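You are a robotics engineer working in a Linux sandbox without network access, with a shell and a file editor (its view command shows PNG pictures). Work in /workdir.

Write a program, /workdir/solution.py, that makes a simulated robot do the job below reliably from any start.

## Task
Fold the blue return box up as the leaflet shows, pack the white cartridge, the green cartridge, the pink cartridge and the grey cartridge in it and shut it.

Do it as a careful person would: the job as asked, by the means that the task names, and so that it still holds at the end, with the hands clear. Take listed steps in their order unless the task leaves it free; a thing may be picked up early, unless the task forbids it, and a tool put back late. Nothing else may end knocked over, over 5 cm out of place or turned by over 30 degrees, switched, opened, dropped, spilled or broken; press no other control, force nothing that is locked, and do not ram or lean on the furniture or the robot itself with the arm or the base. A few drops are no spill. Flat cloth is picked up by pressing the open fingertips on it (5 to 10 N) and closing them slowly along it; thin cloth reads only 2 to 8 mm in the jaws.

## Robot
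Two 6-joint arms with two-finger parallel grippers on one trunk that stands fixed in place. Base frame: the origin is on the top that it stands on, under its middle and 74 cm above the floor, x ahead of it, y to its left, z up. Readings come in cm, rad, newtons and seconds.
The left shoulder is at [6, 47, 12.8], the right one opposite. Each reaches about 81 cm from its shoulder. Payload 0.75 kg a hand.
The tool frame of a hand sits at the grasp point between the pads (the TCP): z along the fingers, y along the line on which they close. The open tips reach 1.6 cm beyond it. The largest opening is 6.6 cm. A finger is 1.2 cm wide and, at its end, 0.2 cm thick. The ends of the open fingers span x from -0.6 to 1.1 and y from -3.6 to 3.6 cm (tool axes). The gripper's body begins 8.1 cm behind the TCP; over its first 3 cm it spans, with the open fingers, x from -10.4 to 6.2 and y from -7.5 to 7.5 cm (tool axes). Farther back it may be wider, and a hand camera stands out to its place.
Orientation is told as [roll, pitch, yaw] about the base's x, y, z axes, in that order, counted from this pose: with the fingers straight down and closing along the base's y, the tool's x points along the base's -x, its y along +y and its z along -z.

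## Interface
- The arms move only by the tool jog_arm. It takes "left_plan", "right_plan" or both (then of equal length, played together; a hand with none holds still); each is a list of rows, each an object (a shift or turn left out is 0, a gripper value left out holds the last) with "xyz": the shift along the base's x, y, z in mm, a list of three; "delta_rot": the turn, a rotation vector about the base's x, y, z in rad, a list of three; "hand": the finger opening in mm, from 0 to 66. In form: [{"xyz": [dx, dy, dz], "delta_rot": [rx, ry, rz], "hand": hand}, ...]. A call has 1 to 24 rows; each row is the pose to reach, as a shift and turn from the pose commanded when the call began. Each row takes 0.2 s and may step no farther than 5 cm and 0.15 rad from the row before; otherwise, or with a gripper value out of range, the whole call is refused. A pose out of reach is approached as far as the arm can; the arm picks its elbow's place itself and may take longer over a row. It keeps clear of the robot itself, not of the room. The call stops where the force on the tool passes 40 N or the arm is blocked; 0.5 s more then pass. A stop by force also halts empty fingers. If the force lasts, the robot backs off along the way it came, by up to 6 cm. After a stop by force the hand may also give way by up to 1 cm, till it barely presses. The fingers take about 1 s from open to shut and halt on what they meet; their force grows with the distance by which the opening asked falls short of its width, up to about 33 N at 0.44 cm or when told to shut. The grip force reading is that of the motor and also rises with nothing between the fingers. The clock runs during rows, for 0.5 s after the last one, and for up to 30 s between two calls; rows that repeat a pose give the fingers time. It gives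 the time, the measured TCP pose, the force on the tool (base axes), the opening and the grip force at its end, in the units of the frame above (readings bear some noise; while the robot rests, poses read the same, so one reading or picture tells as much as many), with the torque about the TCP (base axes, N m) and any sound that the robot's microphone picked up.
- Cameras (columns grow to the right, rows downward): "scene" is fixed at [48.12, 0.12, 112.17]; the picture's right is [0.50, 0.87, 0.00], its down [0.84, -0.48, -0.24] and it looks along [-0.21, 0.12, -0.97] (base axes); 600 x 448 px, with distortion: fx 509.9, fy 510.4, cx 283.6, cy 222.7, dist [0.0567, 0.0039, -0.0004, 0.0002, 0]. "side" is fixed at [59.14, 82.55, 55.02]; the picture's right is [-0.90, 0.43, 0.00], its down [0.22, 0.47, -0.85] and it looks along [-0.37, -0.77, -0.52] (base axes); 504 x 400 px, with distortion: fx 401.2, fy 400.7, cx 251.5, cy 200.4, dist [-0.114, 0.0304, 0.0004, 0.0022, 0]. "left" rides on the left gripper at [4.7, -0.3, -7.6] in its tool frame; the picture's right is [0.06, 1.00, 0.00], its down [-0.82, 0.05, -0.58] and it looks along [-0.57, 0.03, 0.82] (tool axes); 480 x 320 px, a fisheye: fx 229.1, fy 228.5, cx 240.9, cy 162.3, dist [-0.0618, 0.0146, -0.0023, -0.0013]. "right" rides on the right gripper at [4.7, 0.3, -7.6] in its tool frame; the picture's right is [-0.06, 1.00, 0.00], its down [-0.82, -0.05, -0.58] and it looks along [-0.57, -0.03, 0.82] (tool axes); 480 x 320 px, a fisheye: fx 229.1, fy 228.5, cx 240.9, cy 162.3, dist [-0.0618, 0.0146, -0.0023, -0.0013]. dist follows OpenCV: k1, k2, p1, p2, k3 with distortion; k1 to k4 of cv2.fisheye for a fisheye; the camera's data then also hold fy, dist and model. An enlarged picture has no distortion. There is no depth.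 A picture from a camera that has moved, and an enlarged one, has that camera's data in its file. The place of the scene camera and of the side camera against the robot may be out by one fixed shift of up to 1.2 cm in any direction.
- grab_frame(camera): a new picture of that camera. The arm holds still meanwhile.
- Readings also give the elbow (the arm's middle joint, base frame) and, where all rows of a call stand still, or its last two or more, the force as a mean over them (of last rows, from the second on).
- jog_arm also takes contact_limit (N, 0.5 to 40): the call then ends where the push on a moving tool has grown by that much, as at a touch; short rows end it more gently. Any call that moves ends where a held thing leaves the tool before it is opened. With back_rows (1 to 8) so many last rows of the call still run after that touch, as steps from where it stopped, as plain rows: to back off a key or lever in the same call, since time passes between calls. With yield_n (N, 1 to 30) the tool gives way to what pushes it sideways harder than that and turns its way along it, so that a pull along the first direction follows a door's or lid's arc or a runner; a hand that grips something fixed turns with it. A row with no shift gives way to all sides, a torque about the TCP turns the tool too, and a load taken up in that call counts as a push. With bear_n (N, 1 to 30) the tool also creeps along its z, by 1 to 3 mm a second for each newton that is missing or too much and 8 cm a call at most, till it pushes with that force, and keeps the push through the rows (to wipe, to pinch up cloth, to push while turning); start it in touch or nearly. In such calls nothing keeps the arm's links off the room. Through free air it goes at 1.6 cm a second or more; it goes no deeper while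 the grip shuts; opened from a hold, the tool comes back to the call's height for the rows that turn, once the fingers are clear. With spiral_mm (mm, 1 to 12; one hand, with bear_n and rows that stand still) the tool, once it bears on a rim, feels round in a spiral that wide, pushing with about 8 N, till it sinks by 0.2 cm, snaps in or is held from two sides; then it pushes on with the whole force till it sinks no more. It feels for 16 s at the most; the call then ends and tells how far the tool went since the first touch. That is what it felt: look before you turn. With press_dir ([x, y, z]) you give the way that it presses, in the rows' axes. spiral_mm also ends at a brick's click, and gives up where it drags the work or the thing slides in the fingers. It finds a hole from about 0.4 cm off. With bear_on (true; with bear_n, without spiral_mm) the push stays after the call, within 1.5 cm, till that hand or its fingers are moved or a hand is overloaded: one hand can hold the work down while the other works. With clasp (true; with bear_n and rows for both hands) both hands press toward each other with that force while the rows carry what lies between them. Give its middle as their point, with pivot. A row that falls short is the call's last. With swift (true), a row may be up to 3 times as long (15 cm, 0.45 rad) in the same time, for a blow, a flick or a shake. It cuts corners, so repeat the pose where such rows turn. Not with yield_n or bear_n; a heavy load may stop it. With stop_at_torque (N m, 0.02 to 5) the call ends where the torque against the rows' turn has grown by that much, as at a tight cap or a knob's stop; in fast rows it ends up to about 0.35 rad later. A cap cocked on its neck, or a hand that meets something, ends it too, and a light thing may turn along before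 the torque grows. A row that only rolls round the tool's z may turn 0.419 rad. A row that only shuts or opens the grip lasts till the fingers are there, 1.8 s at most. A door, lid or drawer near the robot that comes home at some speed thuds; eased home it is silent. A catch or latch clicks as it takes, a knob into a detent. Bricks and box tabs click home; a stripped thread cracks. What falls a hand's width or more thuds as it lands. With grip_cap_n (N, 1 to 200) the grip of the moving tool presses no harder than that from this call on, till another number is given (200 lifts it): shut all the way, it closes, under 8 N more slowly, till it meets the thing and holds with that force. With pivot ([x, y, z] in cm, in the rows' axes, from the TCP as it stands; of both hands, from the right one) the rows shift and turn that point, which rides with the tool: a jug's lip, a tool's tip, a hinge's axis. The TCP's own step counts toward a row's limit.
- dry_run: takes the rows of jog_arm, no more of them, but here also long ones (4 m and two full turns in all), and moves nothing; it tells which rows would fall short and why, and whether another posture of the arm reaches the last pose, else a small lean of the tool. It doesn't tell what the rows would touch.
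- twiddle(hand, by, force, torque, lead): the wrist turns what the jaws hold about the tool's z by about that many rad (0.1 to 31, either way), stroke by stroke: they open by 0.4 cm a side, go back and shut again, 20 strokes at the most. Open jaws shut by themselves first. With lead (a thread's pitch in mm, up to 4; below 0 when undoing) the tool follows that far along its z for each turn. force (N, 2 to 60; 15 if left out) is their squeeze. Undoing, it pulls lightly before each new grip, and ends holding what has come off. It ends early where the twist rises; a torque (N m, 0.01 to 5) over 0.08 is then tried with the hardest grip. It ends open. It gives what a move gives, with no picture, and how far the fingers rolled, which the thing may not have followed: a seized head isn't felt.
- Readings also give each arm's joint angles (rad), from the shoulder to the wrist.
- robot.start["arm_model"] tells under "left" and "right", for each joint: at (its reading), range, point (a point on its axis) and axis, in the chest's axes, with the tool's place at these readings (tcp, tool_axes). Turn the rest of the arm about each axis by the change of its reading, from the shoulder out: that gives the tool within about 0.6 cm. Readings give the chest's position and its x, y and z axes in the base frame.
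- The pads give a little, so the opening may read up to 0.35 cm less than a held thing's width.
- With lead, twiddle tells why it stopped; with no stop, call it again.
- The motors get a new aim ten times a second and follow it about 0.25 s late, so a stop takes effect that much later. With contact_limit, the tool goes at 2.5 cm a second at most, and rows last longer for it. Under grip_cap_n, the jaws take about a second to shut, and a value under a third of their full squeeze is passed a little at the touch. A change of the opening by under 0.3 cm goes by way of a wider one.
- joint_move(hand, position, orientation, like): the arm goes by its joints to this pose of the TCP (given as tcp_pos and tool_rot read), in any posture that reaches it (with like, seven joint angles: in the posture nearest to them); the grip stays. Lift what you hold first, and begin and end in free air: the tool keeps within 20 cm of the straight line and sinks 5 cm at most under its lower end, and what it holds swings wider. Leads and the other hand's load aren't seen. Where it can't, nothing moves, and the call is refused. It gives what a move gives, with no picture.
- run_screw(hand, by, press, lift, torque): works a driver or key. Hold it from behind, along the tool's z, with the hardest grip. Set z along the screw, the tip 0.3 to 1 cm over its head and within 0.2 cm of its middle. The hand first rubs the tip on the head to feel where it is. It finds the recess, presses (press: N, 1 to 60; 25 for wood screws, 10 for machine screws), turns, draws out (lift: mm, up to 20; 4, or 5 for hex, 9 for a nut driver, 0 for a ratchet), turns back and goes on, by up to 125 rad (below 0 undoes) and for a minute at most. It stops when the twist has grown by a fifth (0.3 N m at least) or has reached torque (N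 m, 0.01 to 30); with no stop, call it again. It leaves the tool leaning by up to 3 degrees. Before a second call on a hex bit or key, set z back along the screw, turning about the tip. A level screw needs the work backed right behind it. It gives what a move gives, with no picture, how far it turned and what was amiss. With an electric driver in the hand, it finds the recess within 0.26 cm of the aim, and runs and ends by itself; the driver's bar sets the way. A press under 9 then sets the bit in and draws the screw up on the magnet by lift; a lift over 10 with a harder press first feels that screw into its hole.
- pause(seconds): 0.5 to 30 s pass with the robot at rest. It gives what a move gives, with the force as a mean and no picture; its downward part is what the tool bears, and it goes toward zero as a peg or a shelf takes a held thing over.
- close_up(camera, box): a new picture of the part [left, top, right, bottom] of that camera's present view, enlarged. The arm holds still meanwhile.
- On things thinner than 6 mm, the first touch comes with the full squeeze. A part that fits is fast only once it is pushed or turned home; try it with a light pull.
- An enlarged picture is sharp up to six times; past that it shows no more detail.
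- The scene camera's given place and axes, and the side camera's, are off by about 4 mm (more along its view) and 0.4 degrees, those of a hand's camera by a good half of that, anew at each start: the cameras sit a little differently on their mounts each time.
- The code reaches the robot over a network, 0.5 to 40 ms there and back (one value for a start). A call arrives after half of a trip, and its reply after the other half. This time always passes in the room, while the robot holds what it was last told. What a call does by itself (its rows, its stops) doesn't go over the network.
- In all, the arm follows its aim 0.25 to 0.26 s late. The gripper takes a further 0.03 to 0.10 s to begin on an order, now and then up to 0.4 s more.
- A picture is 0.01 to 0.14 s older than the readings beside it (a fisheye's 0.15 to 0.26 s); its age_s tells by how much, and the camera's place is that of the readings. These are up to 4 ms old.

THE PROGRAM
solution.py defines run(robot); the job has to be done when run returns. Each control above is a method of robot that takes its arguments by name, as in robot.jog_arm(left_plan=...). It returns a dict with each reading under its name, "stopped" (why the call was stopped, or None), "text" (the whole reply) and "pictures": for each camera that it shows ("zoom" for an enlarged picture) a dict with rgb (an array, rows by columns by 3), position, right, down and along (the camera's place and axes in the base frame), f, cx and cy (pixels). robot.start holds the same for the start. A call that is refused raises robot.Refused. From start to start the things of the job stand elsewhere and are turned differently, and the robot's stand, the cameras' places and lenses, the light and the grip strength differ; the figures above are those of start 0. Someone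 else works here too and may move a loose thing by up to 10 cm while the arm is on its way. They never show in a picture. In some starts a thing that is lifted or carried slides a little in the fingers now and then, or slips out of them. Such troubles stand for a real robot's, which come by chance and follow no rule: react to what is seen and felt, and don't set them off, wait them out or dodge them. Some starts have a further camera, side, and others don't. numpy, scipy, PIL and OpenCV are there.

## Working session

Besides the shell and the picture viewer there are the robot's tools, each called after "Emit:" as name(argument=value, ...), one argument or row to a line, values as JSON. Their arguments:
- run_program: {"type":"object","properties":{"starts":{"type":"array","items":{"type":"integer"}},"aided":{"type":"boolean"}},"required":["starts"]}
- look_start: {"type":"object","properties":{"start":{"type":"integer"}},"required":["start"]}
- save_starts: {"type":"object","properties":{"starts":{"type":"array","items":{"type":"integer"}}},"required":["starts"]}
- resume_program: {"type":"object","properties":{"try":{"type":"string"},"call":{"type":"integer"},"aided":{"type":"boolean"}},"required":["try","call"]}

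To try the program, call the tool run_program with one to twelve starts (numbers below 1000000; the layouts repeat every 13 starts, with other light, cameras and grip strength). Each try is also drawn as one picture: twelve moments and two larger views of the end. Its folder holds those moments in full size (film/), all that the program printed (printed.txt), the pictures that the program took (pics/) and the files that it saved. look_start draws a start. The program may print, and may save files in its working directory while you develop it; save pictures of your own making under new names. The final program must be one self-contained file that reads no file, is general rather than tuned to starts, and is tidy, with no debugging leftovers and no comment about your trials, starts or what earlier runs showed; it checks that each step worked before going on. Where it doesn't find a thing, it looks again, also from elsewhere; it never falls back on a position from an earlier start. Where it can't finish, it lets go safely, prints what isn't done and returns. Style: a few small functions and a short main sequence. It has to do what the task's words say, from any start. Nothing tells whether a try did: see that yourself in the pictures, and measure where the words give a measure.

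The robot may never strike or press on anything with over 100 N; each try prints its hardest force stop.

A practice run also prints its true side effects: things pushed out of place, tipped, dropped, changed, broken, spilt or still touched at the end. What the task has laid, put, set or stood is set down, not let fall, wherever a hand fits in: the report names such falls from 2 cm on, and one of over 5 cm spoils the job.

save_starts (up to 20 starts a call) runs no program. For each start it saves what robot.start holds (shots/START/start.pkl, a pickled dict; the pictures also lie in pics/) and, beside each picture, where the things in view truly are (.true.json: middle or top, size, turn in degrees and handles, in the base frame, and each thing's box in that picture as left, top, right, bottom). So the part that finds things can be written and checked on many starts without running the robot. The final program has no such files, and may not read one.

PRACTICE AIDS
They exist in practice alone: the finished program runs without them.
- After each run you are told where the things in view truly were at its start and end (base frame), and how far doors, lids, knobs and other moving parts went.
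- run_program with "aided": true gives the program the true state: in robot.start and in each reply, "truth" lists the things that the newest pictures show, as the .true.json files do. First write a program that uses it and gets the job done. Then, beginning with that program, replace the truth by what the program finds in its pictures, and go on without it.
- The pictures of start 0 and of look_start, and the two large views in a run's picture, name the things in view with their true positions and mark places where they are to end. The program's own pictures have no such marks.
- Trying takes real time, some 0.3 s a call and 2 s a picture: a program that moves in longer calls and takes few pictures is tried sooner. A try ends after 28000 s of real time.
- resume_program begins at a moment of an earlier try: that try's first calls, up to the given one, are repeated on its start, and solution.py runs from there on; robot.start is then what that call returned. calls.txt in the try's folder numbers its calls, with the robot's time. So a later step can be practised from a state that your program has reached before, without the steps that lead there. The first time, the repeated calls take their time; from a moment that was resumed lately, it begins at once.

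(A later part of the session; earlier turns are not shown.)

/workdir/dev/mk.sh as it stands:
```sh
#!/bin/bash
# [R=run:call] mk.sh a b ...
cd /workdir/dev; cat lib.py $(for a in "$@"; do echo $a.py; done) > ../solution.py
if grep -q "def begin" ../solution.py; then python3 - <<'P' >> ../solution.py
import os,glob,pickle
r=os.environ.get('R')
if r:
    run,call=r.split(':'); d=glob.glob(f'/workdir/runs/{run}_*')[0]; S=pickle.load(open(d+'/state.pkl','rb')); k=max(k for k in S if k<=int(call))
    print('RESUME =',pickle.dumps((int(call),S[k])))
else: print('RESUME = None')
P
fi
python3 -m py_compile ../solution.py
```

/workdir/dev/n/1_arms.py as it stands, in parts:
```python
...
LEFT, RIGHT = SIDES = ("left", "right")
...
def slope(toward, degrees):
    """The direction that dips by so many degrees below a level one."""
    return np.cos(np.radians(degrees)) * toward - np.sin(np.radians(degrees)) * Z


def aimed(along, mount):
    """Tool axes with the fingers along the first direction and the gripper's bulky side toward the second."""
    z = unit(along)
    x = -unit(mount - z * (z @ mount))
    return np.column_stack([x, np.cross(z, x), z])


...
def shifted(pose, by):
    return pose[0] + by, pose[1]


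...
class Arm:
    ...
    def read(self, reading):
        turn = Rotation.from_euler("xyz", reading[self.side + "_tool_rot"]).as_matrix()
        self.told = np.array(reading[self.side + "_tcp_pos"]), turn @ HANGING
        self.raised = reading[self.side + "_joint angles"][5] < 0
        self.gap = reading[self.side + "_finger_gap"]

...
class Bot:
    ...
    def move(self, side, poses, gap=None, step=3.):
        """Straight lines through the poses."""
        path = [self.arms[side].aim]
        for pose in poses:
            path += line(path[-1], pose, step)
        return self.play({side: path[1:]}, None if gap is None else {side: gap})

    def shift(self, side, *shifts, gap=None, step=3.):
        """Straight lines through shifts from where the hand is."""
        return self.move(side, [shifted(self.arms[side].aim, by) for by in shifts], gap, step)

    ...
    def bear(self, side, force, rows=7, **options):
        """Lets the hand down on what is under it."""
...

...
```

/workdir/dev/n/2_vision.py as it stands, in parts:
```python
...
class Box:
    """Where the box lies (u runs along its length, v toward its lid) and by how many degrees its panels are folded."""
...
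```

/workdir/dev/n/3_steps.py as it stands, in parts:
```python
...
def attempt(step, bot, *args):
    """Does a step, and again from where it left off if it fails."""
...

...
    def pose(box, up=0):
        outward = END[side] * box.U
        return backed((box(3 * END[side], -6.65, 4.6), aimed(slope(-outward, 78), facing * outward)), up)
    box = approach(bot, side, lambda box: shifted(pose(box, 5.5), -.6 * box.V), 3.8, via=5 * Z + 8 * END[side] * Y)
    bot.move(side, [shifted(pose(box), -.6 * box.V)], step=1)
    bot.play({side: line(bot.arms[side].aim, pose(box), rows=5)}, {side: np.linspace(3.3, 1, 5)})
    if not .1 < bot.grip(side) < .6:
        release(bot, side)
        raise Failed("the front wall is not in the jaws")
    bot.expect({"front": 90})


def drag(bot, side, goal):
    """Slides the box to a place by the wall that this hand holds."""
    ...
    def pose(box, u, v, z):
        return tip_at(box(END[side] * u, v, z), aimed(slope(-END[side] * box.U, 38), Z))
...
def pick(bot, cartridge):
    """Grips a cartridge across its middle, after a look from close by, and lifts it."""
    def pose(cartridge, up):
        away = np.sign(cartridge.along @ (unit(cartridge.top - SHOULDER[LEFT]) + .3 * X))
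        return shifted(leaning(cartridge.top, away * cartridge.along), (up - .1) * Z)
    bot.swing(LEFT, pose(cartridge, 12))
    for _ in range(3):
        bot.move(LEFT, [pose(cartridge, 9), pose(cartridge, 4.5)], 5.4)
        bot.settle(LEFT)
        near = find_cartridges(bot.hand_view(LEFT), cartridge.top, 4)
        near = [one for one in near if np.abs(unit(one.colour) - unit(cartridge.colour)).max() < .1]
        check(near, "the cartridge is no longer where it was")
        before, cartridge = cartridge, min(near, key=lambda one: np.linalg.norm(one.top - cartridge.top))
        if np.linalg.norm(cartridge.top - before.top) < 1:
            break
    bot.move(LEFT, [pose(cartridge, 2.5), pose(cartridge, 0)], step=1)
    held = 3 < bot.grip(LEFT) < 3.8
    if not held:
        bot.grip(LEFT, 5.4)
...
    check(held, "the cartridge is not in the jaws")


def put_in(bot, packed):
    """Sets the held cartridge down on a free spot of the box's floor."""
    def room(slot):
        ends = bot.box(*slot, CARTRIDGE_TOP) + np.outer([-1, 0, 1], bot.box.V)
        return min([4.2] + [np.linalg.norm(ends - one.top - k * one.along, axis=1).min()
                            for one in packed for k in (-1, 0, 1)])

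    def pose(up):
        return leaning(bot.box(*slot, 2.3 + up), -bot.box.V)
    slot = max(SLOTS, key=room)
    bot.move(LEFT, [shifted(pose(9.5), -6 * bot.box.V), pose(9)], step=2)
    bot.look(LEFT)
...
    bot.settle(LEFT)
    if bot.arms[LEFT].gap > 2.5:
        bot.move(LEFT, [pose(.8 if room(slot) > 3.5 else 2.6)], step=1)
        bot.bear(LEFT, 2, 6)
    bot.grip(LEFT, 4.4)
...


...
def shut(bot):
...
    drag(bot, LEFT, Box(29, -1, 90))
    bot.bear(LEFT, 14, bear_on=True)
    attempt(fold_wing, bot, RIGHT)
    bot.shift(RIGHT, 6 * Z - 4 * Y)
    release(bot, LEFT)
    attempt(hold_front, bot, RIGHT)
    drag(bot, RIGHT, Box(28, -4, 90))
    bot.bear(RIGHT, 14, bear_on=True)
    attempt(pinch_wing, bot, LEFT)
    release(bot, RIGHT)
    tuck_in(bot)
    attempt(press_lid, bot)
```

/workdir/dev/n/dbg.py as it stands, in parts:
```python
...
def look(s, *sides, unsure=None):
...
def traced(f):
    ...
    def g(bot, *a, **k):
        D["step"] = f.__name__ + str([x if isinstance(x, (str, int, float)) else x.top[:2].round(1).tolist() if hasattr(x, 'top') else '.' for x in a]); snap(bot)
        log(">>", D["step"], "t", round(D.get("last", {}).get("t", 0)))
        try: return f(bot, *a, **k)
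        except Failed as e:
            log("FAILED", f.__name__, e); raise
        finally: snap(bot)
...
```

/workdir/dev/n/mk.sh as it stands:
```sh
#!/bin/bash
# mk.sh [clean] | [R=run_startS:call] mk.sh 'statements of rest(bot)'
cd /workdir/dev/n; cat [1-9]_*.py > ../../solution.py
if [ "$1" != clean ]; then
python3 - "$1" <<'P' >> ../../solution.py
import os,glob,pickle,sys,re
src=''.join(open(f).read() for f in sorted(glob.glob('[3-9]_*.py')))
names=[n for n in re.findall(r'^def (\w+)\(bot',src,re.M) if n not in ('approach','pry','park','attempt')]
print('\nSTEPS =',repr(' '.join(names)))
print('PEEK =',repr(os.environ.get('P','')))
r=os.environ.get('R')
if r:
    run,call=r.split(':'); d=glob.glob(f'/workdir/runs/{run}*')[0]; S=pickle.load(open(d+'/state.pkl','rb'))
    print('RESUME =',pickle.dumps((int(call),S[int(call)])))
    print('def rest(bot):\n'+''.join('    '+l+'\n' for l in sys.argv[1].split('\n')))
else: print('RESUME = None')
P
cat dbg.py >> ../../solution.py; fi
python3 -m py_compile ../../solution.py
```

Emit:
resume_program(
  try="070_start0",
  call=350,
  aided=true,
)

```text
start 0: the program ran to its end; ended at 755 s after 254 calls; force stops 0; side effects: filter box front is still touched; picture: runs/071_start0/film.png
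truly, at the start (base frame, cm): blue return box middle [26.3, -10.1, 0.2], turned 69.0 degrees; white cartridge middle [33.4, 44.7, 1.5], turned 168.0 degrees; blue return box inside top [26.0, -9.9, 0.3], turned 69.0 degrees; green cartridge middle [31.7, 38.2, 1.5], turned 162.0 degrees; pink cartridge middle [30.0, 31.8, 1.5], turned 168.0 degrees; grey cartridge middle [28.3, 25.3, 1.5], turned 162.0 degrees; blue return box left front ear middle [30.5, -26.1, 0.2], turned to -0.0 degrees (shut 90.0, open 0.0); small filter tray middle [30.8, 35.0, 0.6], turned 165.0 degrees; blue return box left inner wall middle [18.9, -29.6, 0.2], turned to 0.0 degrees (shut 90.0, open 0.0); blue return box left wall top middle [20.1, -26.4, 0.2], turned to 0.0 degrees (shut 90.0, open 0.0); blue return box left outer wall middle [21.3, -23.2, 0.2], turned to 0.0 degrees (shut 90.0, open 0.0); blue return box front wall middle [35.5, -13.6, 0.2], turned to 0.0 degrees (shut 90.0, open 0.0); blue return box left back ear middle [12.5, -19.2, 0.2], turned to 0.0 degrees (shut 90.0, open 0.0); blue return box right inner wall middle [33.8, 9.5, 0.2], turned to 0.0 degrees (shut 90.0, open 0.0)
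truly, at the end (base frame, cm): blue return box middle [28.6, -2.3, 0.5], turned 126.0 degrees; white cartridge middle [28.8, -8.2, 1.6], turned -143.0 degrees; blue return box inside top [28.3, -2.5, 0.7], turned 126.0 degrees; green cartridge middle [25.0, -3.2, 1.6], turned -144.0 degrees; pink cartridge middle [31.3, -2.5, 1.8], turned -144.0 degrees; grey cartridge middle [27.5, 2.8, 1.8], turned -145.0 degrees; blue return box front wall middle [33.9, 1.6, 3.9], turned to 88.5 degrees (shut 90.0, open 0.0); blue return box right front ear middle [25.3, 8.4, 3.7], turned to 89.6 degrees (shut 90.0, open 0.0); blue return box right inner wall middle [22.5, 5.9, 3.6], turned to 89.5 degrees (shut 90.0, open 0.0); blue return box right wall top middle [22.2, 6.1, 6.7], turned to 89.9 degrees (shut 90.0, open 0.0); blue return box right outer wall middle [22.1, 6.4, 3.6], turned to 89.6 degrees (shut 90.0, open 0.0); blue return box back wall middle [23.1, -6.2, 3.4], turned to 90.7 degrees (shut 90.0, open 0.0); blue return box left front ear middle [37.7, -8.6, 3.9], turned to 89.6 degrees (shut 90.0, open 0.0); blue return box left inner wall middle [34.4, -10.5, 3.8], turned to 92.6 degrees (shut 90.0, open 0.0); blue return box left wall top middle [34.5, -10.9, 6.9], turned to 86.7 degrees (shut 90.0, open 0.0); blue return box left outer wall middle [34.9, -11.1, 3.8], turned to 89.6 degrees (shut 90.0, open 0.0)
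truly, parts that move: blue return box left front ear turns from 90 (shut) to 0 (open) degrees: -0 at the start, -0 to 90.5 on the way, 89.6 at the end; blue return box left inner wall turns from 90 (shut) to 0 (open) degrees: 0 at the start, 0 to 110.4 on the way, 92.6 at the end; blue return box left wall top turns from 90 (shut) to 0 (open) degrees: 0 at the start, -0.2 to 98.9 on the way, 86.7 at the end; blue return box left outer wall turns from 90 (shut) to 0 (open) degrees: 0 at the start, 0 to 90.4 on the way, 89.6 at the end; blue return box front wall turns from 90 (shut) to 0 (open) degrees: 0 at the start, 0 to 88.5 on the way, 88.5 at the end; blue return box left back ear turns from 90 (shut) to 0 (open) degrees: 0 at the start, 0 to 90.8 on the way, 89.6 at the end; blue return box right inner wall turns from 90 (shut) to 0 (open) degrees: 0 at the start, 0 to 91.1 on the way, 89.5 at the end; blue return box right wall top turns from 90 (shut) to 0 (open) degrees: 89.1 at the start, 89.1 to 90.6 on the way, 89.9 at the end
FAILED 604 drag['left'] the box does not slide to its place
```

```bash
cd /workdir; dev/n/lg.sh 071
```

```text
351 >> tilt_box[-1] t 458
353 peek [-0.2 -0.1 -0.2] l tip [10.5 0.1 3.7] F [-7 11 -0] gap 0.83 t+=90 i+=90 o+=90 F=88 B=91
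353 >> crease_ears['right'] t 459
355 look [27 3.7 89.9] be+=90 B=91/91 L=0/-0 T=1 fe+=90 F=91/88 i+=98/90 o+=90/90 t+=80/90 be-=74/65 fe-=72/65
362 look r [27 3.7 89.8] be+=90/90 fe+=90/90
377 look r [26.8 3.7 89.1] be-=79 fe-=86 o-=0
388 look r [26.8 3.7 88.8] be-=86
388 >> lift_end['right'] t 508
401 >> tilt_box[4] t 521
403 peek [-0.1 0.1 -0.8] 4 l tip [11 0 3.6] F [7 -11 3] gap 0.83 fe+=90 be+=90
405 peek [-0.1 0.1 -0.8] 4 r tip [-19.9 -0.2 3.4] F [-8 -6 2] gap 6.56 fe-=87
405 >> tilt_box[-1] t 524
407 peek [-0.2 -0.1 -0.8] l tip [10.6 -0 3.6] F [-7 12 2] gap 0.83 i-=2 t-=3 o-=6
410 peek [0.1 -0.1 0.2] r tip [-24.8 -0.6 7.6] F [9 5 -5] gap 6.56 t-=1
413 look r [26.9 3.5 89] o-=41 i-=-0/1
415 peek [-0.1 -0.1 -0] r tip [-27.8 -0.3 15.6] F [0 2 -8] gap 6.56
415 >> roll_end['right'] t 537
419 peek [-0.1 -0 0.2] r tip [-25.5 -0.3 4.7] F [3 1 3] gap 1.04
424 look r [26.8 3.4 88.7] o-=41/39
426 peek [-0.1 0 0.3] r tip [-19.7 -0.4 4.3] F [-8 -6 3] gap 1.24 be-=87 o-=39
428 peek [-0.1 0 0.3] r tip [-16.8 -0.5 5.4] F [-4 -4 -4] gap 4.32 o-=58
430 peek [-0.1 0 0.3] r tip [-12.6 -0.5 5.9] F [-6 -8 2] gap 5.49 fe-=90 be-=90 o-=90
432 peek [0.1 0.1 0.3] r tip [-10.2 -0.7 5.7] F [-8 -12 4] gap 5.49 i-=9 t-=54
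434 peek [0.1 0.1 0.3] r tip [-9.6 -0.7 5] F [-6 -6 3] gap 4.61 t-=92
436 peek [0.1 0 0.3] r tip [-9.8 -0.7 5.1] F [-7 -8 3] gap 4.18 i-=14 t-=99
438 peek [-0 0 0.3] r tip [-10 -0.6 4.5] F [-6 -9 3] gap 4.02 i-=34
440 peek [-0 -0.1 0.3] r tip [-10.2 -0.5 3.2] F [-7 -10 -0] gap 3.61 i-=56
442 peek [-0.1 -0.2 0.3] r tip [-10.3 -0.4 2.3] F [0 4 7] gap 3.1 i-=63
444 peek [-0.2 -0.4 0.3] r tip [-10.1 -0.3 2.1] F [0 6 9] gap 2.42
446 peek [-0.2 -0.4 0.3] r tip [-10.4 -0.3 2.1] F [4 14 3] gap 1.9 i-=85 t-=82
448 peek [-0 -0.2 0.3] r tip [-10.7 -0.5 2.1] F [4 9 2] gap 0.81 i-=110 t-=70
448 grip 0.92 r tip [-10.7 -0.5 2.1] F [4 9 2] gap 0.81
449 ! heard: click, click
449 ! stopped in row 1 (right hand): the held thing left the tool
451 peek [-0 -0.2 0.3] r tip [-10.7 -0.9 1.7] F [1 1 9] gap 0.98 i-=99 t-=81
453 peek [-0 -0.2 0.3] r tip [-10.8 -0.9 1.4] F [-1 -2 3] gap 2.45
453 grip 2.5 r tip [-10.8 -0.9 1.4] F [-1 -2 3] gap 2.45
455 peek [-0 -0.2 0.3] r tip [-10.5 -1.1 10] F [-0 -2 -7] gap 2.45
455 >> press_home['right'] t 570
456 lag [0 -0.6 1.1] r tip [-10.4 -1.7 11.1] F [-1 -2 -3] gap 2.94
459 bear 8 r tip [-10.4 -0.9 6.7] F [1 3 11] gap 2.94
462 >> pack[] t 583
462 >> drag['left'] t 583
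463 look [26.8 3.2 89] be-=90 fe-=90/90 o-=90 i-=91/93 t-=88/87
466 look [27.1 -1.5 143.9] 
466 >> release['left', 3] t 589
468 grip 3 l tip [10.9 -0.1 3.6] F [3 -5 1] gap 3.02
469 >> survey[] t 595
471 look [26.9 -1.5 144.5] err [-0.1 -0.3 -0.5] T=1/-0 be-=90/90 o-=90/90
472 >> pick[Cartridge(top=array([32.78, 45.66, 2.5]), along=array([0.98, -0.21, 0]), colour=array([248 , 248.14, 244.63], dtype=float32), score=np.float32(0.9222626))] t 
478 grip 0.0 l tip [22.7 -41.6 0.9] F [6 -2 12] gap 3.31
479 >> put_in[[]] t 606
481 lag [0 -0.2 -1.6] l tip [-4.6 3.1 7.3] F [-14 24 -4] gap 3.32
484 look l [26.9 -1.5 144.4] err [-0.2 -0.3 -0.6]
485 lag [0.2 -0.3 -1.3] l tip [-4.4 3 2.5] F [4 -4 4] gap 3.32
491 bear 2 l tip [-4.6 3.1 1.3] F [-0 2 4] gap 3.32
493 grip 4.4 l tip [-5 3.3 2.2] F [-4 7 -6] gap 4.41
494 >> survey[] t 628
498 >> pick[Cartridge(top=array([31.1 , 39.26, 2.5]), along=array([0.95, -0.31, 0]), colour=array([142.22, 205.88, 147.59], dtype=float32), score=np.float32(0.89436775))]
508 grip 0.0 l tip [20.7 -35.3 1.1] F [3 -1 6] gap 3.37
509 >> put_in[[Cartridge(top=array([28.94, -6.9 , 2.5]), along=array([0.58, 0.81, 0]), colour=array([214.76, 213.16, 207.63], dtype=float32), score=np.float32(0.84334975)
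519 bear 2 l tip [1.7 3.3 1.4] F [1 -2 5] gap 3.37
521 grip 4.4 l tip [1.5 3.5 1.8] F [5 -9 -2] gap 4.36
522 >> survey[] t 662
526 >> pick[Cartridge(top=array([29.34, 32.7 , 2.5]), along=array([0.98, -0.21, 0]), colour=array([246.45, 186.06, 207.62], dtype=float32), score=np.float32(0.9344881))] 
534 grip 0.0 l tip [18.1 -29.2 1.4] F [-1 2 4] gap 3.38
535 >> put_in[[Cartridge(top=array([28.94, -6.9 , 2.5]), along=array([0.58, 0.81, 0]), colour=array([215.12, 213.62, 208.23], dtype=float32), score=np.float32(0.859912)),
546 bear 2 l tip [-1.5 -2 1.7] F [3 -3 5] gap 3.38
548 grip 4.4 l tip [-1.7 -1.8 2] F [1 -2 -4] gap 4.41
549 >> survey[] t 695
551 look [26.8 -1.7 144.3] err [-0.2 -0.4 0.3]
553 >> pick[Cartridge(top=array([27.58, 26.14, 2.5]), along=array([0.95, -0.31, 0]), colour=array([171.35, 179.12, 188.61], dtype=float32), score=np.float32(0.94548595))]
563 grip 0.0 l tip [16.1 -23.2 1.1] F [6 -4 12] gap 3.37
564 >> put_in[[Cartridge(top=array([29.58, -0.74, 2.5]), along=array([0.59, 0.81, 0]), colour=array([246.28, 184.09, 207.32], dtype=float32), score=np.float32(0.9132508))
574 bear 2 l tip [4.9 -2.1 1.1] F [2 -4 4] gap 3.37
576 grip 4.4 l tip [4.9 -2.1 1.2] F [4 -6 -2] gap 4.39
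577 >> survey[] t 729
579 look [26.8 -1.7 144.3] err [-0.1 -0.4 0.3]
581 >> shut[] t 731
581 >> hold_front['left'] t 731
583 look [26.8 -1.7 144.3] err [-0.2 -0.4 0.3]
594 grip 0.0 l tip [2.4 -6.6 3.4] F [-5 11 0] gap 0.18
594 >> drag['left'] t 747
595 look [26.6 -2.1 144.3] err [-0.2 -0.4 -0.7] F=90/88
597 ! left hand out of reach, approached as far as the arm can: row 8 (row 8: joint 6 at its end (1 is at the shoulder); short by 0.2 cm and 0.017 rad)
598 look [27.5 -2.1 127.5] err [-0.3 -0.5 -0.5]
600 ! left hand out of reach, approached as far as the arm can: row 2 (row 2: joint 6 at its end (1 is at the shoulder); short by 1.5 cm and 0.052 rad)
601 look [27.7 -2.2 126.7] err [-0.2 -0.6 -0.3]
603 ! left hand out of reach, approached as far as the arm can: row 2 (row 2: joint 6 at its end (1 is at the shoulder); short by 1.5 cm and 0.052 rad)
604 look [27.2 -2 125.6] err [-0.7 -0.5 -0.4] tilt 2
604 FAILED drag the box does not slide to its place
604 FAILED shut the box does not slide to its place
```

```bash
cd /workdir
python3 - <<'E'
p='dev/n/3_steps.py'; s=open(p).read()
s=s.replace('''def hold_front(bot, side):
    """Grips the front wall from above, which stands it upright."""''','''def hold_front(bot, side, facing=1):
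    """Grips the front wall from above, which stands it upright; the gripper's bulky side faces its own end or not."""''')
s=s.replace("aimed(slope(-outward, 78), outward)), up)","aimed(slope(-outward, 78), facing * outward)), up)")
s=s.replace('''    attempt(hold_front, bot, LEFT)
    drag(bot, LEFT, Box(29''','''    attempt(hold_front, bot, LEFT, -1)
    drag(bot, LEFT, Box(29''')
s=s.replace("bot.shift(LEFT, 3 * Z, 8 * Z)","bot.shift(LEFT, 3 * Z, 9.5 * Z)")
s=s.replace('''[shifted(pose(8), -6 * bot.box.V), pose(8)], step=2)
    bot.look(LEFT)
    bot.move(LEFT, [pose(8), pose(3)], step=2)''','''[shifted(pose(9.5), -6 * bot.box.V), pose(9)], step=2)
    bot.look(LEFT)
    bot.move(LEFT, [pose(9), pose(3.5)], step=2)''')
s=s.replace('''        bot.bear(LEFT, 2, 6)
        bot.move(LEFT, [bot.arms[LEFT].pose])
''','''        bot.bear(LEFT, 2, 6)
''')
s=s.replace("bot.shift(LEFT, 4 * Z, 9 * Z - 2 * bot.box.V, 13 * Z - 12 * bot.box.V, step=2)","bot.shift(LEFT, 4 * Z, 10 * Z - 2 * bot.box.V, 13 * Z - 12 * bot.box.V, step=2)")
open(p,'w').write(s)
p='dev/n/dbg.py'; s=open(p).read()
s=s.replace("str([x for x in a if not callable(x)])","str([x if isinstance(x, (str, int, float)) else x.top[:2].round(1).tolist() if hasattr(x, 'top') else '.' for x in a])")
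open(p,'w').write(s)
E
P="tuck pinch leave press_lid" R=071_start0:581 dev/n/mk.sh "shut(bot)"
```

```text
(no output)
```

Emit:
resume_program(
  try="071_start0",
  call=581,
  aided=true,
)

```text
start 0: the program ran to its end; ended at 872 s after 108 calls; force stops 0; side effects: filter box lid is still touched; filter box right dust is still touched; picture: runs/072_start0/film.png
truly, at the start (base frame, cm): blue return box middle [26.3, -10.1, 0.2], turned 69.0 degrees; white cartridge middle [33.4, 44.7, 1.5], turned 168.0 degrees; blue return box inside top [26.0, -9.9, 0.3], turned 69.0 degrees; green cartridge middle [31.7, 38.2, 1.5], turned 162.0 degrees; pink cartridge middle [30.0, 31.8, 1.5], turned 168.0 degrees; grey cartridge middle [28.3, 25.3, 1.5], turned 162.0 degrees; blue return box left front ear middle [30.5, -26.1, 0.2], turned to -0.0 degrees (shut 90.0, open 0.0); small filter tray middle [30.8, 35.0, 0.6], turned 165.0 degrees; blue return box left inner wall middle [18.9, -29.6, 0.2], turned to 0.0 degrees (shut 90.0, open 0.0); blue return box left wall top middle [20.1, -26.4, 0.2], turned to 0.0 degrees (shut 90.0, open 0.0); blue return box left outer wall middle [21.3, -23.2, 0.2], turned to 0.0 degrees (shut 90.0, open 0.0); blue return box front wall middle [35.5, -13.6, 0.2], turned to 0.0 degrees (shut 90.0, open 0.0); blue return box left back ear middle [12.5, -19.2, 0.2], turned to 0.0 degrees (shut 90.0, open 0.0); blue return box right inner wall middle [33.8, 9.5, 0.2], turned to 0.0 degrees (shut 90.0, open 0.0)
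truly, at the end (base frame, cm): blue return box middle [30.4, 8.1, 0.2], turned 72.0 degrees; white cartridge middle [25.9, 3.8, 1.4], turned 163.0 degrees; blue return box inside top [30.0, 8.2, 0.3], turned 72.0 degrees; green cartridge middle [27.6, 10.2, 1.4], turned 164.0 degrees; pink cartridge middle [32.1, 5.4, 1.4], turned 162.0 degrees; grey cartridge middle [34.6, 11.7, 1.4], turned 161.0 degrees; blue return box right lid wing middle [31.0, 15.7, 11.1], turned to 164.0 degrees (shut 90.0, open 0.0); blue return box right wall top middle [33.6, 18.2, 6.5], turned to 89.7 degrees (shut 90.0, open 0.0); blue return box lid middle [28.2, 8.8, 11.4], turned to 38.7 degrees (shut 90.0, open 0.0); blue return box tuck flap middle [34.7, 6.8, 15.7], turned to 64.4 degrees (shut 90.0, open 0.0); blue return box right inner wall middle [33.5, 17.8, 3.4], turned to 89.6 degrees (shut 90.0, open 0.0); blue return box right outer wall middle [33.7, 18.5, 3.3], turned to 89.6 degrees (shut 90.0, open 0.0); blue return box left lid wing middle [27.1, -0.9, 10.0], turned to 93.3 degrees (shut 90.0, open 0.0); blue return box front wall middle [36.7, 6.1, 3.3], turned to 90.8 degrees (shut 90.0, open 0.0); blue return box back wall middle [24.1, 10.1, 3.3], turned to 91.2 degrees (shut 90.0, open 0.0); blue return box left wall top middle [27.3, -1.9, 6.5], turned to 86.7 degrees (shut 90.0, open 0.0)
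truly, parts that move: blue return box left front ear turns from 90 (shut) to 0 (open) degrees: -0 at the start, -0 to 90.5 on the way, 89.6 at the end; blue return box left inner wall turns from 90 (shut) to 0 (open) degrees: 0 at the start, 0 to 110.4 on the way, 92.6 at the end; blue return box left wall top turns from 90 (shut) to 0 (open) degrees: 0 at the start, -0.2 to 98.9 on the way, 86.7 at the end; blue return box left outer wall turns from 90 (shut) to 0 (open) degrees: 0 at the start, 0 to 90.4 on the way, 89.6 at the end; blue return box front wall turns from 90 (shut) to 0 (open) degrees: 0 at the start, 0 to 91.2 on the way, 90.8 at the end; blue return box left back ear turns from 90 (shut) to 0 (open) degrees: 0 at the start, 0 to 90.8 on the way, 89.6 at the end; blue return box right inner wall turns from 90 (shut) to 0 (open) degrees: 0 at the start, 0 to 90.8 on the way, 89.6 at the end; blue return box right wall top turns from 90 (shut) to 0 (open) degrees: 89.6 at the start, 89.6 to 90.6 on the way, 89.7 at the end
FAILED 689 tuck_in[] the tuck flap has not gone in
```

```bash
cd /workdir; dev/n/lg.sh 072
```

```text
582 >> shut[] t 731
582 >> hold_front['left', -1] t 731
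584 look [26.8 -1.7 144.2] err [-0.1 -0.4 0.2] be+=90 B=91/91 L=0/-1 T=1/-0 fe+=90/90 F=91/87 i+=98/90 o+=90/90 t+=80/90 be-=90 fe-=90/90 o-=90 i-=91 t-=88
591 look l [27.1 -1.2 144.1] t-=88/87
594 grip 0.0 l tip [2.9 -6.5 3.4] F [-2 5 2] gap 0.18
594 >> drag['left', '.'] t 745
595 look [26.8 -1.8 144.2] err [-0.1 -0.3 0.2] F=90/88 o-=90/90 i-=91/93
598 look [29.2 -1.4 92.6] err [-0.6 -0.1 -0.4]
599 bear 14 l tip [2.7 -7.4 3.3] F [-4 6 16] gap 0.21
599 >> fold_wing['right'] t 753
599 >> pinch_wing['right'] t 753
600 look [29.3 -1.5 92] err [-0.6 -0.1 -0] B=96/91 L=-6
602 look [29.3 -1.5 92] err [-0.6 -0.1 -0]
609 look r [30.1 -1.6 91.7] 
612 peek [0 -0.1 0.3] 1 r tip [-7.3 5.8 15.1] F [10 7 -7] gap 0.96 w-=165 be-=90 t-=87 fe+=90 t+=90 F=91 i+=90 o+=90
614 peek [0 -0.1 0.3] 1 r tip [-7.3 5.9 15.2] F [8 4 -0] gap 0.52 w-=172
614 grip 0.0 r tip [-7.3 5.9 15.2] F [8 4 -0] gap 0.52
614 >> leave_wing['right'] t 774
616 peek [0.1 -0.1 0.3] r tip [-18.9 5.2 15.4] F [8 3 -5] gap 4.79 w-=94 B=91 i-=93 fe-=90
619 look r [30.3 -1.7 91.7] w-=93/94
621 peek [-0.1 0.1 0.3] r tip [-22.7 5.6 21.4] F [-1 1 -8] gap 4.79 o-=90
621 >> release['left'] t 780
623 grip 4.0 l tip [3.2 -6.4 4] F [-4 5 -5] gap 3.98
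624 >> hold_front['right'] t 785
626 look [30.1 -1 89.8] be-=90/90
637 grip 0.0 r tip [-2.5 -6.6 3.3] F [10 12 -0] gap 0.19
637 >> drag['right', '.'] t 802
641 look [28.3 -3.8 89.4] 
642 bear 14 r tip [-2.4 -6.6 3.3] F [2 3 18] gap 0.2
642 >> pinch_wing['left'] t 807
643 look [28.4 -3.7 89.4] B=90/91 L=-0
655 peek [0.1 0.1 -0.6] l tip [7.3 6.7 15.1] F [9 -9 -6] gap 0.9 w+=168
657 peek [0.1 0.2 -0.6] l tip [7.3 6.7 15.1] F [8 -9 -1] gap 0.58 w+=172
657 grip 0.0 l tip [7.3 6.7 15.1] F [8 -9 -1] gap 0.58
657 >> release['right'] t 828
659 grip 4.0 r tip [-2.8 -6.5 3.5] F [-6 -7 -2] gap 3.98
660 >> tuck_in[] t 833
662 peek [0.2 0.1 -1.6] l tip [7.2 0.1 12.6] F [-10 6 4] gap 0.59 L=42
666 look r [28.8 -4 87.9] err [0.1 -0.5 -0.1] L=38/42 T=17/-0 w+=170/172
668 peek [0 0.6 0.1] r tip [5.7 -2.7 19.7] F [-11 -15 -7] gap 0.0
674 peek [-1 0.6 -1.9] r tip [5.3 -4.1 11.8] F [19 14 3] gap 0.0 T=113 L=48
674 lag [-0.7 -0.8 0.4] r tip [5.3 -4.1 11.8] F [19 14 3] gap 0.0
676 peek [-1.1 0.5 -1.9] l tip [7.4 -0.3 10.2] F [-14 6 6] gap 0.6 r tip [5.1 -4.9 8.4] F [8 4 6] gap 0.0 T=117 L=63
676 lag [-0.3 0.9 -0.3] l tip [7.4 -0.3 10.2] F [-14 6 6] gap 0.6
676 lag [-0.9 -0.7 0.3] r tip [5.1 -4.9 8.4] F [8 4 6] gap 0.0
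678 peek [-1.5 0.5 -3.9] l tip [7.3 -0.5 9.1] F [-16 7 11] gap 0.61 T=109 L=71
678 lag [-0.5 1.2 0.1] l tip [7.3 -0.5 9.1] F [-16 7 11] gap 0.61
680 peek [-0.5 0.7 -2.9] r tip [-0 -8.4 15.1] F [14 13 2] gap 0.0 T=103
682 peek [-0.5 0.7 -2.9] l tip [7.5 -1.5 9.4] F [-0 0 3] gap 1.54 L=66 w+=158
682 grip 1.6 l tip [7.5 -1.5 9.4] F [-0 0 3] gap 1.54
684 peek [0.8 4.9 -1.9] l tip [12.4 -2.8 9.2] F [8 -9 -0] gap 1.62 w+=151
686 peek [1.5 12.8 -15.9] l tip [20.5 -2.5 13.8] F [10 -5 -1] gap 1.93 T=64 L=37 w+=167
689 look l [28.8 9.5 72.4] err [-0.9 0.6 0.4] L=30/39 T=100/64 w+=92/164
689 FAILED tuck_in the tuck flap has not gone in
689 FAILED shut the tuck flap has not gone in
```

```bash
cd /workdir; wc -l dev/n/*.py; cat dev/n/mk.sh; cat dev/n/1_arms.py
```

```text
  251 dev/n/1_arms.py
  318 dev/n/2_vision.py
  576 dev/n/3_steps.py
   11 dev/n/4_main.py
   96 dev/n/dbg.py
   23 dev/n/t_cal.py
   32 dev/n/t_look.py
   15 dev/n/t_meas.py
 1322 total
#!/bin/bash
# mk.sh [clean] | [R=run_startS:call] mk.sh 'statements of rest(bot)'
cd /workdir/dev/n; cat [1-9]_*.py > ../../solution.py
if [ "$1" != clean ]; then
python3 - "$1" <<'P' >> ../../solution.py
import os,glob,pickle,sys,re
src=''.join(open(f).read() for f in sorted(glob.glob('[3-9]_*.py')))
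names=[n for n in re.findall(r'^def (\w+)\(bot',src,re.M) if n not in ('approach','pry','park','attempt')]
print('\nSTEPS =',repr(' '.join(names)))
print('PEEK =',repr(os.environ.get('P','')))
r=os.environ.get('R')
if r:
    run,call=r.split(':'); d=glob.glob(f'/workdir/runs/{run}*')[0]; S=pickle.load(open(d+'/state.pkl','rb'))
    print('RESUME =',pickle.dumps((int(call),S[int(call)])))
    print('def rest(bot):\n'+''.join('    '+l+'\n' for l in sys.argv[1].split('\n')))
else: print('RESUME = None')
P
cat dbg.py >> ../../solution.py; fi
python3 -m py_compile ../../solution.py
"""Folds the blue return box, packs the four cartridges in it and shuts it. Lengths are in cm."""
import re
from collections import namedtuple
from itertools import compress, starmap

import cv2
import numpy as np
from scipy.optimize import least_squares
from scipy.spatial.transform import Rotation

X, Y, Z = np.eye(3)
DOWN = [0, 0, -1]
LEFT, RIGHT = SIDES = ("left", "right")
SHOULDER = {LEFT: np.array([6, 47, 12.8]), RIGHT: np.array([6, -47, 12.8])}
UPPER_ARM, FOREARM, WRIST, ELBOW_CRANK = 30.6, 30.0, 20.0, .1974
GIVE = 6e-5  # how far an arm gives, per newton and squared reach
TIP, OPEN = 1.6, 6.6
HANGING = np.diag([-1., 1, -1])


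class Failed(Exception):
    """A step did not come off."""


# ---------------------------------------------------------------- poses: (position, tool axes)

def unit(v):
    return np.asarray(v, float) / (np.linalg.norm(v, axis=-1, keepdims=True) + 1e-12)


def rot(v):
    return Rotation.from_rotvec(v).as_matrix()


def rotvec(R):
    return Rotation.from_matrix(R).as_rotvec()


def slope(toward, degrees):
    """The direction that dips by so many degrees below a level one."""
    return np.cos(np.radians(degrees)) * toward - np.sin(np.radians(degrees)) * Z


def aimed(along, mount):
    """Tool axes with the fingers along the first direction and the gripper's bulky side toward the second."""
    z = unit(along)
    x = -unit(mount - z * (z @ mount))
    return np.column_stack([x, np.cross(z, x), z])


def tip_at(point, R, gap=0., finger=-Z):
    """The pose that puts a fingertip (the one on the given side, by default the lower) on a point."""
    side = np.sign(np.round(R[:, 1] @ finger, 1))
    return point - R @ [.25, side * gap / 2, TIP], R


def shifted(pose, by):
    return pose[0] + by, pose[1]


def backed(pose, by):
    return shifted(pose, -by * pose[1][:, 2])


def twisted(pose, twist):
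    return pose[0] + twist[:3], rot(twist[3:]) @ pose[1]


def between(a, b):
    """The twist that leads from one pose to another."""
    return np.r_[b[0] - a[0], rotvec(b[1] @ a[1].T)]


def line(a, b, step=3., rows=1):
    """Poses from a (left out) to b."""
    twist = between(a, b)
    count = int(np.ceil(max(rows, np.linalg.norm(twist[:3]) / step, np.linalg.norm(twist[3:]) / .1)))
    return [twisted(a, twist * k / count) for k in range(1, count + 1)]


# ---------------------------------------------------------------- the arms

def joints(side, pose, raised):
    """The joints' angles at a pose, the wrist bent up (raised) or down, and the tool's twist for a turn of each."""
    p, R = pose
    shoulder, wrist = SHOULDER[side], p - WRIST * R[:, 2]
    d = wrist - shoulder
    out = unit([d[0], d[1], 0])
    far = min(np.linalg.norm(d), UPPER_ARM + FOREARM - .01)
    lift = np.arctan2(d[2], d @ out) + np.arccos((UPPER_ARM**2 + far**2 - FOREARM**2) / (2 * UPPER_ARM * far))
    bend = np.arccos((UPPER_ARM**2 + FOREARM**2 - far**2) / (2 * UPPER_ARM * FOREARM))
    elbow = shoulder + UPPER_ARM * (np.cos(lift) * out + np.sin(lift) * Z)
    along, across = -np.cos(lift + bend) * out - np.sin(lift + bend) * Z, np.cross(Z, out)
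    below, way, mirror = np.cross(across, along), -1 if raised else 1, -1 if side == LEFT else 1
    pitch = way * np.arccos(np.clip(R[:, 2] @ along, -1, 1))
    swivel = np.arctan2(way * R[:, 2] @ across, way * R[:, 2] @ below)
    x = rot(along * swivel) @ rot(across * pitch) @ below
    roll = np.arctan2(np.cross(x, R[:, 0]) @ R[:, 2], x @ R[:, 0])
    angles = [mirror * np.arctan2(d[1], d[0]), np.pi / 2 - lift - ELBOW_CRANK, np.pi - bend + ELBOW_CRANK,
              mirror * swivel, pitch, mirror * roll]
    axes = np.array([mirror * Z, across, across, mirror * along, rot(along * swivel) @ across, mirror * R[:, 2]])
    points = np.array([shoulder, shoulder, elbow, wrist, wrist, wrist])
    return np.array(angles), np.hstack([np.cross(axes, p - points), axes]).T


class Arm:
    """One arm's true pose and aim, with allowances for its joints' offsets, sag and friction."""

    def __init__(self, side, reading):
        self.side = side
        self.errors = np.zeros(15)  # six joints' offsets, the shift of its foot, the shift and turn of its camera
        self.sag, self.drag, self.adrift = np.zeros(6), np.zeros(3), False
        self.read(reading)
        self.aim = self.sent = self.pose

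    def read(self, reading):
        turn = Rotation.from_euler("xyz", reading[self.side + "_tool_rot"]).as_matrix()
        self.told = np.array(reading[self.side + "_tcp_pos"]), turn @ HANGING
        self.raised = reading[self.side + "_joint angles"][5] < 0
        self.gap = reading[self.side + "_finger_gap"]

    def error(self, pose, raised):
        """The twist from where the tool is read to where it is."""
        return joints(self.side, pose, raised)[1] @ self.errors[:6] + np.r_[self.errors[6:9], 0, 0, 0]

    @property
    def pose(self):
        return twisted(self.told, self.error(self.told, self.raised))

    def lead(self, pose):
        """The twist by which a command has to lead this pose, apart from the sag."""
        reach = np.linalg.norm((backed(pose, 10)[0] - SHOULDER[self.side])[:2])
        friction = joints(self.side, pose, self.raised)[1][:, :3] @ (self.drag * [.0035, .00033 * reach, .007])
        return friction - self.error(pose, self.raised)

    def command(self, pose):
        """The pose to ask for so that the tool gets from its last aim to this one."""
        turn = joints(self.side, pose, self.raised)[0] - joints(self.side, self.aim, self.raised)[0]
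        self.drag = np.clip(self.drag + turn[:3] / .002, -1, 1)
        self.aim = pose
        return twisted(pose, self.sag + self.lead(pose))

    def guess(self, press=0):
        """After the robot has changed its command by itself: aims at the present pose, or below it if it presses."""
        self.aim = shifted(self.pose, -GIVE * press * np.sum((self.pose[0] - SHOULDER[self.side])[:2]**2) * Z)
        self.sent, self.adrift = self.command(self.aim), True

    def learn(self):
        """In free air: takes the present pose as the aim and keeps what it lags behind the command."""
        if self.adrift:
            self.guess()
        self.aim, self.adrift = self.pose, False
        self.sag = between(self.aim, self.sent) - self.lead(self.aim)

    def rows(self, path):
        """Rows for jog_arm that lead through the poses."""
        rows, start = [], self.sent
        for pose in path:
            step = between(self.sent, self.command(pose))
            excess = max(1, np.linalg.norm(step[:3]) / 4.9, np.linalg.norm(step[3:]) / .148)
            self.sent = twisted(self.sent, step / excess)
            twist = between(start, self.sent)
            rows.append({"xyz": (10 * twist[:3]).tolist(), "delta_rot": twist[3:].tolist()})
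        return rows


class Bot:
    """The robot's moves, in true poses."""

    def __init__(self, robot):
        self.robot = robot
        self.arms = {side: Arm(side, robot.start) for side in SIDES}
        self.clicked, self.short = False, False

    def call(self, name, **args):
        reply = getattr(self.robot, name)(**args)
        if "left_tcp_pos" in reply:
            for arm in self.arms.values():
                arm.read(reply)
            self.clicked |= "click" in reply["text"]
            self.short = "out of reach" in reply["text"]
        return reply

    def play(self, paths, gaps=None, **options):
        """Runs the hands through lists of poses; returns why it ended early, if it did."""
        done, count = 0, max(map(len, paths.values()))
        while done < count:
            part = range(done, min(done + 24, count))
            plans = {side + "_plan": self.arms[side].rows([path[min(k, len(path) - 1)] for k in part])
                     for side, path in paths.items()}
            for side, gap in (gaps or {}).items():
                for row, k in zip(plans[side + "_plan"], part):
                    row["hand"] = 10. * np.broadcast_to(gap, count)[k]
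            stopped = self.call("jog_arm", **plans, **options)["stopped"]
            for arm in map(self.arms.get, paths):
                if stopped:
                    arm.sent, arm.aim, arm.adrift = arm.told, arm.pose, False
                elif self.short or "bear_n" in options:
                    arm.guess(options.get("bear_n", 0))
            if stopped and "held thing left" in stopped:
                done += int(re.search(r"row (\d+)", stopped)[1])
            elif stopped or self.short:
                return stopped or "out of reach"
            else:
                done = part.stop
        return None

    def move(self, side, poses, gap=None, step=3.):
        """Straight lines through the poses."""
        path = [self.arms[side].aim]
        for pose in poses:
            path += line(path[-1], pose, step)
        return self.play({side: path[1:]}, None if gap is None else {side: gap})

    def shift(self, side, *shifts, gap=None, step=3.):
        """Straight lines through shifts from where the hand is."""
        return self.move(side, [shifted(self.arms[side].aim, by) for by in shifts], gap, step)

    def follow(self, side, keys, pose):
        """Runs through the poses given by rows of key values, the last of which is the opening."""
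        values = np.concatenate([np.linspace(a, b, 5)[1:] for a, b in zip(keys, keys[1:])])
        return self.play({side: [pose(*value) for value in values]}, {side: values[:, -1]})

    def grip(self, side, gap=0.):
        self.play({side: [self.arms[side].aim] * 6}, {side: gap})
        return self.arms[side].gap

    def bear(self, side, force, rows=7, **options):
        """Lets the hand down on what is under it."""
        return self.play({side: [self.arms[side].aim] * rows}, bear_n=force, press_dir=DOWN, **options)

    def swing(self, side, pose, raised=False):
        """By the joints, through free air."""
        arm = self.arms[side]
        p, R = goal = twisted(pose, -arm.error(pose, raised))
        before, after = joints(side, arm.told, arm.raised)[0], joints(side, goal, raised)[0]
        self.call("joint_move", hand=side, position=p.tolist(), like=np.insert(after, 2, 0).tolist(),
                  orientation=Rotation.from_matrix(R @ HANGING).as_euler("xyz").tolist())
        arm.sent, arm.drag, arm.adrift = goal, np.sign(after - before)[:3], False
        arm.learn()

    def settle(self, side):
        """In free air: makes up for what the tool still lacks of its aim."""
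        arm = self.arms[side]
        goal = arm.aim
        for _ in range(4):
            arm.learn()
            if np.linalg.norm(goal[0] - arm.pose[0]) < .12 or self.short:
                return
            self.play({side: [goal] * 2})
        arm.learn()
```

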